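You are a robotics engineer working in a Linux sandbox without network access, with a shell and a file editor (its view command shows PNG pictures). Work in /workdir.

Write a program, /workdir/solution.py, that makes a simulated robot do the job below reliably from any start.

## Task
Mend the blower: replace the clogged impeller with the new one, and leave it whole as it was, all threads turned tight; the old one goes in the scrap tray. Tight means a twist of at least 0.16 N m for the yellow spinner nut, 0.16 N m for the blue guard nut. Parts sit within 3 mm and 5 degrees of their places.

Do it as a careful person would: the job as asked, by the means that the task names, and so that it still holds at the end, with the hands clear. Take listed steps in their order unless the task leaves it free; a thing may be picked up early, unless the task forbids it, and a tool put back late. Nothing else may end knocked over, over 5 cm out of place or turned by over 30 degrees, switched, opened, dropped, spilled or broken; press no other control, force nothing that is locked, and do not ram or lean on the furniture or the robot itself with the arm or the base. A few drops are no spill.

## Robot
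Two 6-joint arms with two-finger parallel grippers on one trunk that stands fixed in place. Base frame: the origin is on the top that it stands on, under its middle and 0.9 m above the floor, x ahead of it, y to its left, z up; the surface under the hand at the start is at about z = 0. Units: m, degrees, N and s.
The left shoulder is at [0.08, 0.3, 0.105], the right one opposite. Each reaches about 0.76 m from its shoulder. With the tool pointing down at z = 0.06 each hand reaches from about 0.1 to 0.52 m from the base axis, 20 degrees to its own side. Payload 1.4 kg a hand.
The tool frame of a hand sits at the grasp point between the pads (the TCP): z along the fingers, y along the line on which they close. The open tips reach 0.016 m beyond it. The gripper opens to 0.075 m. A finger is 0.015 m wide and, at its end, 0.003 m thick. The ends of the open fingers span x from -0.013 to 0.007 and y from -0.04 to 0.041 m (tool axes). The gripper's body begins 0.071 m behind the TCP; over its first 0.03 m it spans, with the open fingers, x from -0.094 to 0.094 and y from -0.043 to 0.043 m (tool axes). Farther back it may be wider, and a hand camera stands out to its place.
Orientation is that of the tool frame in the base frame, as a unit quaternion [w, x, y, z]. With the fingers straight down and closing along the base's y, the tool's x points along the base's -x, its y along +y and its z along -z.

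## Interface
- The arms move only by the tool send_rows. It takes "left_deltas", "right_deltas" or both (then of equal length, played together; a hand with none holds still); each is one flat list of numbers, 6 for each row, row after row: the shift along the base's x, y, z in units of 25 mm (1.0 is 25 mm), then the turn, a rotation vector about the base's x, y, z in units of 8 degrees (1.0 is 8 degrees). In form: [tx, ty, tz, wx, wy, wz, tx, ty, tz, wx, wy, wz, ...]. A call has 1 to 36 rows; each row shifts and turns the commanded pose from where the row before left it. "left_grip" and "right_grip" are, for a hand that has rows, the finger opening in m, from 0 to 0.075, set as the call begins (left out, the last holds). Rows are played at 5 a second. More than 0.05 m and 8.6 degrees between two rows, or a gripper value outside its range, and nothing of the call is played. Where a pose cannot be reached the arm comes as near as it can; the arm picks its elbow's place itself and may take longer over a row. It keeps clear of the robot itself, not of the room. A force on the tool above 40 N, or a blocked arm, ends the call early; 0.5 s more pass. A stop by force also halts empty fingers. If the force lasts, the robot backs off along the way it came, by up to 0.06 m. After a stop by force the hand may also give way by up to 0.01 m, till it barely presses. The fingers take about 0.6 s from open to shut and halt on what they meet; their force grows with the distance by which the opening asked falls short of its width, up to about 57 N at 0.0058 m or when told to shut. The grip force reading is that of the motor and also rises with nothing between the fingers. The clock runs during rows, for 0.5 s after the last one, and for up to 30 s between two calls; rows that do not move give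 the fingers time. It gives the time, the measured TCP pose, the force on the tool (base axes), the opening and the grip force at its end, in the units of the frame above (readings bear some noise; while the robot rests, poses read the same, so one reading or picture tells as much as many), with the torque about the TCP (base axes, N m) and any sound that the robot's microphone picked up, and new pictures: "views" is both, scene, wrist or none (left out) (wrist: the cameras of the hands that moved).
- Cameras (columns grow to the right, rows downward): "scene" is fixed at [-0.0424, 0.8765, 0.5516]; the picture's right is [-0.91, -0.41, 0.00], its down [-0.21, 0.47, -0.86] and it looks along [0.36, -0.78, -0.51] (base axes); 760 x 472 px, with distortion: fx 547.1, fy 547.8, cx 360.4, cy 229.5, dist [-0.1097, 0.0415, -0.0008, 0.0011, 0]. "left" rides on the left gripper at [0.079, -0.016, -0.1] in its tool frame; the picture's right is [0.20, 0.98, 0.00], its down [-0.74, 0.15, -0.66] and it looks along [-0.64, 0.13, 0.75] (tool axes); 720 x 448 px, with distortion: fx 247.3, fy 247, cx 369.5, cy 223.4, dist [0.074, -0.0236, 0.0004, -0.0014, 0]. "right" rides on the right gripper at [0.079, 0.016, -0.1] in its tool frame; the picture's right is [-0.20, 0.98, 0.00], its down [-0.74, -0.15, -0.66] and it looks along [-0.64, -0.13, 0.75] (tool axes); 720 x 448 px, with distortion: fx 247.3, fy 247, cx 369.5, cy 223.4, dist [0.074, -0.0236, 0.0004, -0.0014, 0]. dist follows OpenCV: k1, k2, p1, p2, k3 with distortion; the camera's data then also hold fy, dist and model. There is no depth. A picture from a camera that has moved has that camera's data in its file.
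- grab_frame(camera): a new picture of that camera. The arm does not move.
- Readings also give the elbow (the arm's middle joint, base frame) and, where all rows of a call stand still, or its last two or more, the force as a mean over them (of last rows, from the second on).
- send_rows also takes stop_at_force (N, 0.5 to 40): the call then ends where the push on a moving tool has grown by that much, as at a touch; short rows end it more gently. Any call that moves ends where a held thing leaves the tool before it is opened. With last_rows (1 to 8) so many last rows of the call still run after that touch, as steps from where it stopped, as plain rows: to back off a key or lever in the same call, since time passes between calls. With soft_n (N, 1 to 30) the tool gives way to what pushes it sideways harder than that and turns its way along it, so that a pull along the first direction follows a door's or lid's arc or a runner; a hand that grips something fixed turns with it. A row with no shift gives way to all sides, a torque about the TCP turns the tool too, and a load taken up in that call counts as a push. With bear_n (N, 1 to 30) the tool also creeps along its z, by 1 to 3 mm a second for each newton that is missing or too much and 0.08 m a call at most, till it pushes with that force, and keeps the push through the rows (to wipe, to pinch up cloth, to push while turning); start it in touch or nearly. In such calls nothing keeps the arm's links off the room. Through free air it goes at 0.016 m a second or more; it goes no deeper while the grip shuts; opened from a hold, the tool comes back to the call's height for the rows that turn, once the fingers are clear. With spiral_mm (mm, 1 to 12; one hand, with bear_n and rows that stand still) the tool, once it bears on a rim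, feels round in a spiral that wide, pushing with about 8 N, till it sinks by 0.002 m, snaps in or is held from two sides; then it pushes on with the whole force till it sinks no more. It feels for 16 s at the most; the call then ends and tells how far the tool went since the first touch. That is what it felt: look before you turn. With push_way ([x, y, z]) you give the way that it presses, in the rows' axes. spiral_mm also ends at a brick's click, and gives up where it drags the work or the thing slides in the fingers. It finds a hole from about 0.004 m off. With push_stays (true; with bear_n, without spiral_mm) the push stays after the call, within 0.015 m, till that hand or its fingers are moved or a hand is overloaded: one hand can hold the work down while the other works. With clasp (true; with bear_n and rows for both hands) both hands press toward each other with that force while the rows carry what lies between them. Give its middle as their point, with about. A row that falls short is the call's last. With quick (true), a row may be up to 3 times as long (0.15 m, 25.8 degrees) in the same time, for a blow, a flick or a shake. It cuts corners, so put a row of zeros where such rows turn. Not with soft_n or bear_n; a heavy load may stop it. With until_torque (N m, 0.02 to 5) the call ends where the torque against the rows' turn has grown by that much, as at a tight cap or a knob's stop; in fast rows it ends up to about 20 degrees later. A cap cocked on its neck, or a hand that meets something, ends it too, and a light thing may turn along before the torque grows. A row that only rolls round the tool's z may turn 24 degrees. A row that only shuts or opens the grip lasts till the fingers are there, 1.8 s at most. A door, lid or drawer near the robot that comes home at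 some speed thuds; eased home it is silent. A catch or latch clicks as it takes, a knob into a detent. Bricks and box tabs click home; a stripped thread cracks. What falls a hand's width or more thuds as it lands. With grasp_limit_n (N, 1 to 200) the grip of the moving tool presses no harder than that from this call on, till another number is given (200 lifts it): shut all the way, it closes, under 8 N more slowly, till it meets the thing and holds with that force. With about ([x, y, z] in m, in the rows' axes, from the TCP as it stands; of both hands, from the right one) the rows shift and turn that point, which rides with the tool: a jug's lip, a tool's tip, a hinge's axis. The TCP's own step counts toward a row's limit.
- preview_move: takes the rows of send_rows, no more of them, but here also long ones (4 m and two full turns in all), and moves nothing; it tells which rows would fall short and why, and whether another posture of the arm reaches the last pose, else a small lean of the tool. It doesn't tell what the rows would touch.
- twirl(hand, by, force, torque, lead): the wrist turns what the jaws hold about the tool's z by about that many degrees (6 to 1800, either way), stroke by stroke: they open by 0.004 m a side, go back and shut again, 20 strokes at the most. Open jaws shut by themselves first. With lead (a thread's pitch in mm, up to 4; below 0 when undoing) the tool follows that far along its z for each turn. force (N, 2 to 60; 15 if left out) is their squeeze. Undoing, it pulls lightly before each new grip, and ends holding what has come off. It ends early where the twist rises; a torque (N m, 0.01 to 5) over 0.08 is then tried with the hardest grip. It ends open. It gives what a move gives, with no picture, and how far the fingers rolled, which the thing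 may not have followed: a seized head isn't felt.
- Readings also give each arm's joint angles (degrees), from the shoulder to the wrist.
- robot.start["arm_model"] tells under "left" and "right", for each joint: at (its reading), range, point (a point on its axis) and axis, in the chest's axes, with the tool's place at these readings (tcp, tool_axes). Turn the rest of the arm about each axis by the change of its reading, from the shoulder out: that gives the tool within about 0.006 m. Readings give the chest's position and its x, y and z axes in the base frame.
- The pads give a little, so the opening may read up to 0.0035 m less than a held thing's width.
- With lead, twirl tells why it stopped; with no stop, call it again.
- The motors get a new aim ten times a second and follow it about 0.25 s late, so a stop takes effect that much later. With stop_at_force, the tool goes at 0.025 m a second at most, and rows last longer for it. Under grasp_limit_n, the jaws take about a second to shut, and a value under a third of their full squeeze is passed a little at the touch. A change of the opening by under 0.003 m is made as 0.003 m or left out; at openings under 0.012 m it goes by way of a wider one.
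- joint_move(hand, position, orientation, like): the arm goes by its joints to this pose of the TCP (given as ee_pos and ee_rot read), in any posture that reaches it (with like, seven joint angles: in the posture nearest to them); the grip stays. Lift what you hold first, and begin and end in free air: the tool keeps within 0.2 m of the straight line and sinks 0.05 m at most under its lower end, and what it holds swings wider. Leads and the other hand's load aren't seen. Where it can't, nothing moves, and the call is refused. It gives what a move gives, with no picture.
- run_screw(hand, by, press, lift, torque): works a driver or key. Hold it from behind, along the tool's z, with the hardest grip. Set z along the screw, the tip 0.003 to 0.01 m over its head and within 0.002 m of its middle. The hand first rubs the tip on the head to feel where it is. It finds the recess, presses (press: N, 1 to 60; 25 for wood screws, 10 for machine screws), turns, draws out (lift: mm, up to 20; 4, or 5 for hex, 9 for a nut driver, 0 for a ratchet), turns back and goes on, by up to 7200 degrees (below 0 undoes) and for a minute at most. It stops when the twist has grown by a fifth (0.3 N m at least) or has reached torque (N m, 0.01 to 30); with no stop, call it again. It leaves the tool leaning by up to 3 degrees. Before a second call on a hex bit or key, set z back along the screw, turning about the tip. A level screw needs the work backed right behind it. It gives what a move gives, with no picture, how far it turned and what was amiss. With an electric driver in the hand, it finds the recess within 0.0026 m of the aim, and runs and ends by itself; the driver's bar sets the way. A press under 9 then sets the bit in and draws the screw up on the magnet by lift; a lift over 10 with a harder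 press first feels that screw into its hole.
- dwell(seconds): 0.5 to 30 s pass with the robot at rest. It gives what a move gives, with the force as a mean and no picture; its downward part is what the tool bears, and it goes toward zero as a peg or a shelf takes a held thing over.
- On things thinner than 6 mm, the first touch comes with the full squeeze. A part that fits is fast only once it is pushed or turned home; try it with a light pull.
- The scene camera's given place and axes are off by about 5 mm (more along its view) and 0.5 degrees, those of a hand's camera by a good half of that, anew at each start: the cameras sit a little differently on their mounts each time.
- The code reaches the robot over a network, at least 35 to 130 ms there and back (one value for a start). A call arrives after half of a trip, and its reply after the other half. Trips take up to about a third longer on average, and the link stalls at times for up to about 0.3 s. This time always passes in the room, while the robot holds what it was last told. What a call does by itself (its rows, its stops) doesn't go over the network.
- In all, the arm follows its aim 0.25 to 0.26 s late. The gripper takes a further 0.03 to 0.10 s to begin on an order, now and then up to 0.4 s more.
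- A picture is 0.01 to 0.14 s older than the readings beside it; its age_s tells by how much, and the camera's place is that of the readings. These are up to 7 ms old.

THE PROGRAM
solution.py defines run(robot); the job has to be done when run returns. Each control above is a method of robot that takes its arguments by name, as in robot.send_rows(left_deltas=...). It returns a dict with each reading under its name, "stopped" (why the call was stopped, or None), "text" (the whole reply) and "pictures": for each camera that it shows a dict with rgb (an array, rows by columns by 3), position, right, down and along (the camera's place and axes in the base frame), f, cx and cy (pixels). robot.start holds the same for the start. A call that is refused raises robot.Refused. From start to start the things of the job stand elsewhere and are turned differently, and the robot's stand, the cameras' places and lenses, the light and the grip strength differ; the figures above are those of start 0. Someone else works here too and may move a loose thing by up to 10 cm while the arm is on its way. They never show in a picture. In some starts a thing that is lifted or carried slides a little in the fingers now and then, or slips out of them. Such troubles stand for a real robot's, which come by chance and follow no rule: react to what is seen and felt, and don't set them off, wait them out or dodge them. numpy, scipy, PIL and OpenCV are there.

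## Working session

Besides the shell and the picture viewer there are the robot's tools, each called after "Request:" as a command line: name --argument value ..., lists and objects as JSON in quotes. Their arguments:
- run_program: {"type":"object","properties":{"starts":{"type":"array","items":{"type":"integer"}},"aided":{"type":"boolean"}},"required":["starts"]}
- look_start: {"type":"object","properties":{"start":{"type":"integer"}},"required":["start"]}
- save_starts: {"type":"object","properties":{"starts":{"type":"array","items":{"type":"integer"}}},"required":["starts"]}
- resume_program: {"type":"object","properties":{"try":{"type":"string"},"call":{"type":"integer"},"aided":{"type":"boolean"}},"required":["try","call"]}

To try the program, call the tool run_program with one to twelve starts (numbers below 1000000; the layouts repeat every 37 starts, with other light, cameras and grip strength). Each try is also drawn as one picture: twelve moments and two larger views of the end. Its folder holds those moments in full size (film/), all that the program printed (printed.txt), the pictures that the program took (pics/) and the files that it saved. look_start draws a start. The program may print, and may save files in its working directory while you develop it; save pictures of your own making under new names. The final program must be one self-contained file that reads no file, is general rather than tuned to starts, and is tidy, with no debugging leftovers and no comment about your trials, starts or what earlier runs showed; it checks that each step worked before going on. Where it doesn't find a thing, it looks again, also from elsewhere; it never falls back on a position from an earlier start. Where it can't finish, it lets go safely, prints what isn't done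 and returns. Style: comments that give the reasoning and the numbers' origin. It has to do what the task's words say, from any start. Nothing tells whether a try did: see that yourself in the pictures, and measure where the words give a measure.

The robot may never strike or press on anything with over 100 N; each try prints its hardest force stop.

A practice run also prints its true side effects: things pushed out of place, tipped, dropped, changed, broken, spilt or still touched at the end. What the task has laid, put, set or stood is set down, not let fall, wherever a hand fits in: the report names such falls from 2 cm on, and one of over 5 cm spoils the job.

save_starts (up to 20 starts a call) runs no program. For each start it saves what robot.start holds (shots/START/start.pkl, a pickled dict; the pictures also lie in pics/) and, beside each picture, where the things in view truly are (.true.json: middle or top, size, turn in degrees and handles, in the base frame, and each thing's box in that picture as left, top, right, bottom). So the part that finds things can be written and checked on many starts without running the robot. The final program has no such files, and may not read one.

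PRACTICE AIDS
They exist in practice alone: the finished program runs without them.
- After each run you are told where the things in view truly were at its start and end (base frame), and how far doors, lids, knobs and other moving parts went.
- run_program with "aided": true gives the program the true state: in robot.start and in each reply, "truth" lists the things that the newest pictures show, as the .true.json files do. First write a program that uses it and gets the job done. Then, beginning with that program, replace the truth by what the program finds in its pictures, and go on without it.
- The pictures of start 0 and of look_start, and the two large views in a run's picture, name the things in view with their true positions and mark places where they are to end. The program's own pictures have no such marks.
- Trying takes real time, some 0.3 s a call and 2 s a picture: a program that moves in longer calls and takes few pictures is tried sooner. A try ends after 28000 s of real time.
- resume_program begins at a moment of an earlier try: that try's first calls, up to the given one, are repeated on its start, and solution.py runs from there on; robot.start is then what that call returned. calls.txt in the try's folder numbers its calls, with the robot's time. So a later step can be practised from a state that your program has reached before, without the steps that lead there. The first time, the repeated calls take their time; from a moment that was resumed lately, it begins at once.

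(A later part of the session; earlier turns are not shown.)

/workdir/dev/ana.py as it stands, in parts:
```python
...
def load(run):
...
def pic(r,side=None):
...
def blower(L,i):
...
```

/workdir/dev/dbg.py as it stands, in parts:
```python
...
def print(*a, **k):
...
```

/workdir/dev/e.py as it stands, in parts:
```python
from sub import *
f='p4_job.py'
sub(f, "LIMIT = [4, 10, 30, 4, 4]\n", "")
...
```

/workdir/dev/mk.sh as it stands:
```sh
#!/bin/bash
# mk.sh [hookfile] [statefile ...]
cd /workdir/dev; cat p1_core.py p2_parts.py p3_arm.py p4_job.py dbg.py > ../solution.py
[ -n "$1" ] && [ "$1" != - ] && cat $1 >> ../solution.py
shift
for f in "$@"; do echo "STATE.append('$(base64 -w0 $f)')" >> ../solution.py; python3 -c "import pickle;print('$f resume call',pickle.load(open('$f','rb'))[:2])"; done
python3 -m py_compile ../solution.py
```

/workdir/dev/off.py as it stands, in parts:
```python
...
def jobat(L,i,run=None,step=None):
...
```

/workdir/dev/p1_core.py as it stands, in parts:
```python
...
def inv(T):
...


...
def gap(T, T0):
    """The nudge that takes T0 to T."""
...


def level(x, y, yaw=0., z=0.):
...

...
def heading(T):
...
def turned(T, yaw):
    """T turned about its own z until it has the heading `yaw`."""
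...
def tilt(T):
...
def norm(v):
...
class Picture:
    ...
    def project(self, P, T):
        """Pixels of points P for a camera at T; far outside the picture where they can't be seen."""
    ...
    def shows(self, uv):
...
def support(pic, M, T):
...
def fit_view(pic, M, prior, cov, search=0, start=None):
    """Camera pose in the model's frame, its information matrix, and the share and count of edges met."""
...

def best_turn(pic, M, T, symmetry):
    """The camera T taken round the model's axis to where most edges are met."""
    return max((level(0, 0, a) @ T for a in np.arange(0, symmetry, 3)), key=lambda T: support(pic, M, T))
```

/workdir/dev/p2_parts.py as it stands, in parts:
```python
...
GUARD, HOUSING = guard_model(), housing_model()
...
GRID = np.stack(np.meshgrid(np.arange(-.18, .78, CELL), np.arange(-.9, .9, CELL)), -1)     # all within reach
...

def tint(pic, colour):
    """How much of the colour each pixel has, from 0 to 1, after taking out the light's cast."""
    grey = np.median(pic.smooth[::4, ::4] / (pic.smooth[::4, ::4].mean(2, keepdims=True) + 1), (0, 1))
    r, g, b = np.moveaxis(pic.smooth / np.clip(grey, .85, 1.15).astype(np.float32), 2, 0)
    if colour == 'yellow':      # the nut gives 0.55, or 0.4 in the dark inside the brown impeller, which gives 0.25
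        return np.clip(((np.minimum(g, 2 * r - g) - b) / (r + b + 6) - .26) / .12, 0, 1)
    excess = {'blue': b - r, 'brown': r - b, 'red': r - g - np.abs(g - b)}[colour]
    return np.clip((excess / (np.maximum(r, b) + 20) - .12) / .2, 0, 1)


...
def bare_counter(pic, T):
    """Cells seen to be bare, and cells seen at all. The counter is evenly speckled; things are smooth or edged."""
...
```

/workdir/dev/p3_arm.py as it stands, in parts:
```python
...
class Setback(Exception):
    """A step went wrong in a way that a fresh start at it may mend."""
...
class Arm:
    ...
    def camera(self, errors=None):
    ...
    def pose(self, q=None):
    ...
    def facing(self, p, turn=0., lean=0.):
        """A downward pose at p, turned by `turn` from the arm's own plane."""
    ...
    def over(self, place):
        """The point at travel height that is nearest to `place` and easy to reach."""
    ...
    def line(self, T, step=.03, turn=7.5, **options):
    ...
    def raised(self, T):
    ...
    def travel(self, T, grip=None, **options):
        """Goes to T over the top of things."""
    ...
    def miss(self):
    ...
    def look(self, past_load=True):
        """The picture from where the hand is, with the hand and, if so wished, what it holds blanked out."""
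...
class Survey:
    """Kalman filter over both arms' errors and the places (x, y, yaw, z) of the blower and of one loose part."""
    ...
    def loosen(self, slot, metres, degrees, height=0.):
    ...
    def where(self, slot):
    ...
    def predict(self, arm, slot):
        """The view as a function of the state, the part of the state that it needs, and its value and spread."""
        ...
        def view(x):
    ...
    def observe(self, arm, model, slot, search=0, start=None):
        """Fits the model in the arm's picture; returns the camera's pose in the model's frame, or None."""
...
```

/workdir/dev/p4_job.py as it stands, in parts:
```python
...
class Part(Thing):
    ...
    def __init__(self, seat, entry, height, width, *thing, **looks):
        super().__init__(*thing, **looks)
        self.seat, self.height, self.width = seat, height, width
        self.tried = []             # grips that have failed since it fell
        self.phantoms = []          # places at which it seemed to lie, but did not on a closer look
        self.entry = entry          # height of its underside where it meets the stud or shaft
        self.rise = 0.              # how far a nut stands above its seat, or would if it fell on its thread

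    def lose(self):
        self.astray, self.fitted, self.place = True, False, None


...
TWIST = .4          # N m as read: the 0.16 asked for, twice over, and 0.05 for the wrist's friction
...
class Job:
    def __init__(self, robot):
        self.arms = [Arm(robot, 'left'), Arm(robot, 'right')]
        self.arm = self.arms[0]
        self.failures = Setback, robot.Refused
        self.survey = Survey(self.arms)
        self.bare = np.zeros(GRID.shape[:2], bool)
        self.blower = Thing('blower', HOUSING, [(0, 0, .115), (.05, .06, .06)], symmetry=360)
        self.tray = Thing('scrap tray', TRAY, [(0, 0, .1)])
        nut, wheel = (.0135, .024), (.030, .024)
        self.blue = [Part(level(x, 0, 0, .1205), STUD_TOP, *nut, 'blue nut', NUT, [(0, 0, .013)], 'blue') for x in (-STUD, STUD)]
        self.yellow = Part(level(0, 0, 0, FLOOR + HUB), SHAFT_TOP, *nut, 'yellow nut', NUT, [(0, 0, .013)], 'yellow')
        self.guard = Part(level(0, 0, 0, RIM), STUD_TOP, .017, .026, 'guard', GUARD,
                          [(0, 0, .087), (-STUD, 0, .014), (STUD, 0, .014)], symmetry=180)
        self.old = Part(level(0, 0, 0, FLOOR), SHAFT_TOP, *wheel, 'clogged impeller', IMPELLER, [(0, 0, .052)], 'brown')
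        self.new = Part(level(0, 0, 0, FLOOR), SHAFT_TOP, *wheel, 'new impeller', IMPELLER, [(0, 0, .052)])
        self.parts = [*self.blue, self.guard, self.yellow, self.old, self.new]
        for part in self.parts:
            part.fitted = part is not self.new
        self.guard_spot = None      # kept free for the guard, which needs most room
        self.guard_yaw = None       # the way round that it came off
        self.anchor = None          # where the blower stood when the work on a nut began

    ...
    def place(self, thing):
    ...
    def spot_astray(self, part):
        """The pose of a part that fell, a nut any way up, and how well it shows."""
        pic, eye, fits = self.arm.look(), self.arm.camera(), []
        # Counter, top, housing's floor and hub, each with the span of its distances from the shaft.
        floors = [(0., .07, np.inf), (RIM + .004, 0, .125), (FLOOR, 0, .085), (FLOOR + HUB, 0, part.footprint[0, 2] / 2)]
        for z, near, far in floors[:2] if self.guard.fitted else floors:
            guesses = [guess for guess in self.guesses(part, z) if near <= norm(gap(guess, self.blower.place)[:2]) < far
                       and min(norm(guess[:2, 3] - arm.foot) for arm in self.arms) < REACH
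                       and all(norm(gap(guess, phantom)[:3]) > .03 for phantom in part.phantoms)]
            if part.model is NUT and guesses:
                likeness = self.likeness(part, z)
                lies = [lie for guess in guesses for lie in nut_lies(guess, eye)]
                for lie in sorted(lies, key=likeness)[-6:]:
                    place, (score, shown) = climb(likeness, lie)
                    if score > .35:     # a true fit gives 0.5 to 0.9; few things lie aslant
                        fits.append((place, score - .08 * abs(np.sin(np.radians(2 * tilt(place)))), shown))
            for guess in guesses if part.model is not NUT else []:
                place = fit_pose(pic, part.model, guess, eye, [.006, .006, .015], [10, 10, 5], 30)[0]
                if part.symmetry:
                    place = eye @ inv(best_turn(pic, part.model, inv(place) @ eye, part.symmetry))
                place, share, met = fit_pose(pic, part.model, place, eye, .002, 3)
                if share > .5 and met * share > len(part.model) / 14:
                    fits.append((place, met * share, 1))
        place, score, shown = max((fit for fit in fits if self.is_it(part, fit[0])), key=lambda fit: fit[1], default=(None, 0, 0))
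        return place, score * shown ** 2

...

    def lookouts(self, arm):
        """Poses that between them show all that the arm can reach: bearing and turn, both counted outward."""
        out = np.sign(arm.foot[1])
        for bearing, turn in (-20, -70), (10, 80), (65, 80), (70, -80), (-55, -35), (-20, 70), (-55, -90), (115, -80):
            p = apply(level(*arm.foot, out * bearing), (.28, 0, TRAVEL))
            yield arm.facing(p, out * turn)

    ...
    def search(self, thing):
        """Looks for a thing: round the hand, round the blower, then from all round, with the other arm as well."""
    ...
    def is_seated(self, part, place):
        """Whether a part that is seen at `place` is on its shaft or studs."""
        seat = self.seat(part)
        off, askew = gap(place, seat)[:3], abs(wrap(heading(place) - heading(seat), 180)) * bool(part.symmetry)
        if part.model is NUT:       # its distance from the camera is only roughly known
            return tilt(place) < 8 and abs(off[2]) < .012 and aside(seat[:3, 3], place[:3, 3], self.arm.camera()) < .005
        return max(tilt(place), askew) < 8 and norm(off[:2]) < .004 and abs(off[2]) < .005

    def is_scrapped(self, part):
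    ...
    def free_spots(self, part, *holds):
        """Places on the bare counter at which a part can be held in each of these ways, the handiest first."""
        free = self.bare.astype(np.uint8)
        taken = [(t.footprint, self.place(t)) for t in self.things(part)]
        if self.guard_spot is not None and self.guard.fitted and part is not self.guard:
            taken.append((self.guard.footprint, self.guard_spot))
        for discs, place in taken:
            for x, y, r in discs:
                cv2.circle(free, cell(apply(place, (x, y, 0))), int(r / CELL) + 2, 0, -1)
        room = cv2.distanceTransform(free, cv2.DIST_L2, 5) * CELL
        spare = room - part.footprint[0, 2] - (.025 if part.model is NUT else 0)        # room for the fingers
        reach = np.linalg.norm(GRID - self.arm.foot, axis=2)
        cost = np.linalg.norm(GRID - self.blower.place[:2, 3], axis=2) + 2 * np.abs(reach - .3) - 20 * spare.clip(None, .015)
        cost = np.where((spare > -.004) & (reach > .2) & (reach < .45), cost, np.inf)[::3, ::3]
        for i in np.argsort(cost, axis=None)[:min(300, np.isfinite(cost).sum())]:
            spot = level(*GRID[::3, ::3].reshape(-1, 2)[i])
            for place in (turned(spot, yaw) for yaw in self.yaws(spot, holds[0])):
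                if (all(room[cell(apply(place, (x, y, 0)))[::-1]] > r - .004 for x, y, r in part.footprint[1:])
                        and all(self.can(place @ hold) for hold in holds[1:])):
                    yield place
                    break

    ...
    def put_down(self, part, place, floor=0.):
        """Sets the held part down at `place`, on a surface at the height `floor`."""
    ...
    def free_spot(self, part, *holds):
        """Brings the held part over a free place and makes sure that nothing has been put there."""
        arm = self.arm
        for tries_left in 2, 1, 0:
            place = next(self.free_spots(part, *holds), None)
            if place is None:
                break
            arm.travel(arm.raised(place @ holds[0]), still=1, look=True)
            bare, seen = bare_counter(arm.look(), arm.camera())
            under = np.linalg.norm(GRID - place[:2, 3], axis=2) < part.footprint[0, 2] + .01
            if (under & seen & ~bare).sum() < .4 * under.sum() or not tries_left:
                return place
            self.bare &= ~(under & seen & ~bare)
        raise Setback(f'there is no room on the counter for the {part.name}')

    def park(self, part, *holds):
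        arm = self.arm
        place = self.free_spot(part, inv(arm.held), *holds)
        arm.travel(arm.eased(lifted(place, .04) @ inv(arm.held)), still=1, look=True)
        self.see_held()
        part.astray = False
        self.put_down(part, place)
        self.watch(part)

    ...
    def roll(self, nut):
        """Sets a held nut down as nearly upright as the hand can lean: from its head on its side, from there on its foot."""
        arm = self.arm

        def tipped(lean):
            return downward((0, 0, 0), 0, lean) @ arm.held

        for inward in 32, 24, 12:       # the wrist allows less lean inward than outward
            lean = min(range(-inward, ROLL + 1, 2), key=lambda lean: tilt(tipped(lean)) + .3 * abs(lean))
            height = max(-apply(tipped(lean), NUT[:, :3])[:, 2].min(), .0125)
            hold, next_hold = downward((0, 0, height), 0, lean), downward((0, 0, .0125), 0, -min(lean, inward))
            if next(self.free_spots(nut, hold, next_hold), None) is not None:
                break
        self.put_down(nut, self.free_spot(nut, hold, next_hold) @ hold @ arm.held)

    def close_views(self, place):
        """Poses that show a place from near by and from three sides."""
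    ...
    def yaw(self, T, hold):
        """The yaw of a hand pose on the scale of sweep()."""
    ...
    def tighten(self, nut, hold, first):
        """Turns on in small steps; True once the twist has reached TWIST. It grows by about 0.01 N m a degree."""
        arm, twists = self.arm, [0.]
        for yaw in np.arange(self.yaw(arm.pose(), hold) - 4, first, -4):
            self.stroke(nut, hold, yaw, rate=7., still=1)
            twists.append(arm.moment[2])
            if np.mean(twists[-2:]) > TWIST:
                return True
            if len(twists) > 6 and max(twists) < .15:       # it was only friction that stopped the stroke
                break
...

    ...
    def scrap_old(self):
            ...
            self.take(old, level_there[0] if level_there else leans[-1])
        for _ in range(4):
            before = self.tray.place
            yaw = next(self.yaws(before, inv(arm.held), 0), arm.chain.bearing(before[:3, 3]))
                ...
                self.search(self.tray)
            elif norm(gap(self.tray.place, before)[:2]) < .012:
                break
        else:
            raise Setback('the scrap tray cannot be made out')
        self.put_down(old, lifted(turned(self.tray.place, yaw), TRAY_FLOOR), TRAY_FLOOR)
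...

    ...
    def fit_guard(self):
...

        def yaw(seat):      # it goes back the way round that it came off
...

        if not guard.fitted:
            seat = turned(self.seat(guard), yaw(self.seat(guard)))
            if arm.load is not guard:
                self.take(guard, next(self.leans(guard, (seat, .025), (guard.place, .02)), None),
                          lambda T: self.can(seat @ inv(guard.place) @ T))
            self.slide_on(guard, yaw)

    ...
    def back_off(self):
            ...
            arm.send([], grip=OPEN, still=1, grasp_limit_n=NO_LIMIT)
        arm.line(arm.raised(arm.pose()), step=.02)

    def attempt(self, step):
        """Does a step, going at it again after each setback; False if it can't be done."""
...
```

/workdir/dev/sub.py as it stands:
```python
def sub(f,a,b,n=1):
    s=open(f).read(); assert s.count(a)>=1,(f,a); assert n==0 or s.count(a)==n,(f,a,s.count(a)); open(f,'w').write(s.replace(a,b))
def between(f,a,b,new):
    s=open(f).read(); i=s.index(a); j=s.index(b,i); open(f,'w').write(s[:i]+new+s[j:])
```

```bash
cd /workdir/dev; cat > ed.py <<'E'
from sub import *
sub('p1_core.py','''

def best_turn(pic, M, T, symmetry):
    """The camera T taken round the model's axis to where most edges are met."""
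    return max((level(0, 0, a) @ T for a in np.arange(0, symmetry, 3)), key=lambda T: support(pic, M, T))
''','')
sub('p2_parts.py','''def tint(pic, colour):''','''def ears_show(pic, T):
    """How well the picture bears out a guard's ears, which have the shade of the rim beside them: -32 to 32, 0 if hidden."""
    pairs = [[(end * x, y, .004), (end * .082, y, .004)]
             for end in (-1, 1) for x in (.091, .095, .101, .106) for y in (-.009, -.006, .006, .009)]
    u = pic.project(pairs, T)
    x, y = np.round(u[pic.shows(u).all(1)]).astype(int).T
    ear, rim = pic.smooth[y, x].mean(2)
    return (1 - np.clip(np.abs(ear - rim) / 12, 0, 2)).sum()


def best_turn(pic, M, T, symmetry):
    """The camera T taken round the model's axis to where most edges are met. A guard's spokes are met every 45 degrees."""
    return max((level(0, 0, a) @ T for a in np.arange(0, symmetry, 3)),
               key=lambda T: support(pic, M, T) + (M is GUARD) * ears_show(pic, T))


def tint(pic, colour):''')
f='p4_job.py'
sub(f,'''        self.phantoms = []          # places''','''        self.axis = np.zeros(3)     # the way that a nut pointed when it was last tipped over by hand
        self.phantoms = []          # places''')
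sub(f,'''        self.astray, self.fitted, self.place = True, False, None
''','''        self.astray, self.fitted, self.place, self.axis = True, False, None, np.zeros(3)
''')
sub(f,'''        self.bare = np.zeros(GRID.shape[:2], bool)
''','''        self.bare = np.zeros(GRID.shape[:2], bool)
        # Places that come last for setting things down: behind the arms, where the hand meets the robot's
        # body or the counter ends, and later also any that has been tried before.
        self.shunned = 3. * (GRID[..., 0] < np.where(np.abs(GRID[..., 1]) < .3, .07, -.02))
''')
sub(f,'''                    if score > .35:     # a true fit gives 0.5 to 0.9; few things lie aslant
                        fits.append((place, score - .08 * abs(np.sin(np.radians(2 * tilt(place)))), shown))
''','''                    if score > .35:     # a true fit gives 0.5 to 0.9; few things lie aslant, and a collar may be hidden
                        likely = place[:3, 2] @ part.axis - abs(np.sin(np.radians(2 * tilt(place))))
                        fits.append((place, score + .08 * likely, shown))
''')
sub(f,'''    def lookouts(self, arm):''','''    def review(self):
        """Places the blower anew in a clear view. It is so light that a nut which comes tight may turn it."""
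        arm, survey, model = self.arm, self.survey, self.model(self.blower)
        arm.travel(arm.facing(arm.over(self.blower.place)), still=1, look=True)
        survey.loosen(Survey.BLOWER, .003, 5)
        *_, T, S = survey.predict(arm, Survey.BLOWER)
        best = max((fit_view(arm.look(), model, level(0, 0, a) @ T, S, 30) for a in range(-12, 13, 4)), key=lambda fit: fit[3])
        if survey.observe(arm, model, Survey.BLOWER, start=best[0]) is None:
            self.search(self.blower)
        self.blower.place = survey.where(Survey.BLOWER)

    def lookouts(self, arm):''')
sub(f,'''        return max(tilt(place), askew) < 8 and norm(off[:2]) < .004 and abs(off[2]) < .005
''','''        if part is self.guard and ears_show(self.arm.look(), inv(seat) @ self.arm.camera()) < -12:
            return False
        return max(tilt(place), askew) < 8 and norm(off[:2]) < .004 and abs(off[2]) < .005
''')
sub(f,'''        cost = np.where((spare > -.004) & (reach > .2) & (reach < .45), cost, np.inf)[::3, ::3]''',
'''        cost = np.where((spare > -.004) & (reach > .2) & (reach < .45), cost + .3 * self.shunned, np.inf)[::3, ::3]''')
sub(f,'''            arm.travel(arm.raised(place @ holds[0]), still=1, look=True)
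            bare, seen = bare_counter(arm.look(), arm.camera())
            under = np.linalg.norm(GRID - place[:2, 3], axis=2) < part.footprint[0, 2] + .01
''','''            distance = np.linalg.norm(GRID - place[:2, 3], axis=2)
            self.shunned += distance < .05
            arm.travel(arm.raised(place @ holds[0]), still=1, look=True)
            bare, seen = bare_counter(arm.look(), arm.camera())
            under = distance < part.footprint[0, 2] + .01
''')
sub(f,'''        self.put_down(nut, self.free_spot(nut, hold, next_hold) @ hold @ arm.held)
''','''        self.put_down(nut, self.free_spot(nut, hold, next_hold) @ hold @ arm.held)
        nut.axis = nut.place[:3, 2]
''')
sub(f,'''        part.astray = False
        self.put_down(part, place)''','''        part.astray, part.axis = False, np.zeros(3)
        self.put_down(part, place)''')
sub(f,'''            if np.mean(twists[-2:]) > TWIST:
                return True
''','''            if np.mean(twists[-2:]) > TWIST or np.sum(np.greater(twists, .7 * TWIST)) > 8:     # or the blower turns along
                return True
''')
sub(f,'''        for _ in range(4):
            before = self.tray.place''','''        for within in .012, .012, .025, .025:       # the impeller may hide too much of it for two looks to agree closely
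            before = self.tray.place''')
sub(f,'''[:2]) < .012:
                break
        else:
            raise Setback('the scrap tray''','''[:2]) < within:
                break
        else:
            raise Setback('the scrap tray''')
sub(f,'''            seat = turned(self.seat(guard), yaw(self.seat(guard)))
            if arm.load is not guard:
''','''            if arm.load is not guard:
                self.review()       # the guard in the hand will hide the posts
                seat = turned(self.seat(guard), yaw(self.seat(guard)))
''')
sub(f,'''        arm.line(arm.raised(arm.pose()), step=.02)

''','''        arm.line(arm.raised(arm.pose()), step=.02, still=1)
        if arm.miss()[0] > .006:        # short rows that the robot cannot follow are dropped without a word
            arm.sent, arm.aim = arm.tcp, arm.q - arm.bias

''')
E
python3 ed.py && cat > rv.py <<'E'
from off import *
# review on the picture after the spinner nut is let go
for run in sys.argv[1:]:
    L=load(run); import re
    n=[int(re.match(r'#(\d+)',l).group(1)) for l in open(f'/workdir/runs/{run}/notes.txt') if '===== 9' in l]
    if not n: continue
    i=n[0]; job=jobat(L,i,run,9); job.arm.travel=lambda *a,**k: None; job.search=lambda t: print('SEARCH')
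    b=job.blower.place; job.review(); t=[t['yaw'] for r in L[i::-1][:3]+L[i:i+60] for t in r.get('truth',[]) if 'spare' in t['name'] and 'centre' in t][:1]
    print(run,i,'%.1f -> %.1f'%(heading(b),heading(job.blower.place)),t,gap(job.blower.place,b)[:2]*1000)
E
python3 rv.py $(cd ../runs; ls -d 030_* 031_* 026_*)
```

```text
030_start26 327 -72.6 -> -72.7 [] [-0.24 -2.68]
030_start28 300 -47.2 -> -47.1 [] [-0.18 -0.04]
030_start29 336 -101.0 -> -101.1 [] [-0.67 -0.01]
030_start30 327 -85.3 -> -85.1 [] [-0.44 -0.51]
030_start33 323 -77.8 -> -77.6 [] [-0.54 -0.12]
030_start36 328 -144.6 -> -145.1 [] [-0.27  0.22]
030_start38 332 -63.9 -> -64.0 [] [0.3  0.24]
030_start40 350 -124.6 -> -124.9 [] [-1.27  1.19]
031_start46 455 -111.9 -> -111.9 [-111.0] [-1.21  0.75]
031_start49 384 -67.5 -> -67.7 [-68.0] [0.46 1.14]
031_start50 383 -110.4 -> -115.5 [-116.0] [5.65 0.  ]
```

```bash
cd /workdir/dev; grep -n -A14 "def fit_guard" p4_job.py; ./mk.sh - && timeout 550 python3 fake.py 5 11 2>&1 | tail -5; for d in ../runs/0*; do if grep -q "ended at step 12" $d/printed.txt 2>/dev/null && ! grep -q "NOT DONE" $d/printed.txt; then echo -n "$(basename $d) "; fi; done
```

```text
986:    def fit_guard(self):
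987-        arm, guard = self.arm, self.guard
988-
989-        def yaw(seat):      # it goes back the way round that it came off
990-            return self.guard_yaw + wrap(heading(seat) - self.guard_yaw, 180)
991-
992-        if not guard.fitted:
993-            if arm.load is not guard:
994-                self.review()       # the guard in the hand will hide the posts
995-                seat = turned(self.seat(guard), yaw(self.seat(guard)))
996-                self.take(guard, next(self.leans(guard, (seat, .025), (guard.place, .02)), None),
997-                          lambda T: self.can(seat @ inv(guard.place) @ T))
998-            self.slide_on(guard, yaw)
999-
1000-    def screw_on(self, nut):
11 step 9 is None:
       ~~~~~~~~~~~~~~^^^^^^^^^^^^^^^^^^^^^^^^^^^^^^^^^^^^^^^^^^
TypeError: go.<locals>.<lambda>() got an unexpected keyword argument 'start'

   cpu 8 sim 567 calls 296 pics 108 spots [[0.17, -0.02], [0.15, -0.09], [0.04, -0.59]]
013_start0 014_start10 014_start12 014_start7 014_start8 018_start25 030_start26 030_start28 030_start29 030_start30 030_start33 030_start36 030_start38 030_start40 031_start46 
```

```bash
cd /workdir/dev; grep -n "observe" fake.py; sed -i 's/^def go(/Job.review = lambda j: None\ndef go(/' fake.py; timeout 550 python3 fake.py 5 11 2 2>&1 | tail -7
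```

```text
55:    m.Job.spot=spot; m.Job.watch=watch; m.Job.see_held=lambda s:s.arm.look(); m.Survey.observe=lambda *a:np.eye(4); m.Survey.observe_fingers=lambda *a:True
Traceback (most recent call last):
  File "/workdir/dev/fake.py", line 37, in <module>
    Job.review = lambda j: None
    ^^^
NameError: name 'Job' is not defined
```

```bash
cd /workdir/dev; sed -i '/^Job.review = /d; s/m.Job.spot=spot;/m.Job.review=lambda j:None; m.Job.spot=spot;/' fake.py; timeout 550 python3 fake.py 5 11 2 2>&1 | tail -7; cp ../solution.py dbg_032.py
```

```text
5 ended at step 12 854.1999999999992
   cpu 12 sim 854 calls 439 pics 159 spots []
11 ended at step 12 847.799999999999
   cpu 11 sim 848 calls 439 pics 159 spots []
2 ended at step 12 847.5999999999982
   cpu 12 sim 848 calls 431 pics 152 spots []
```

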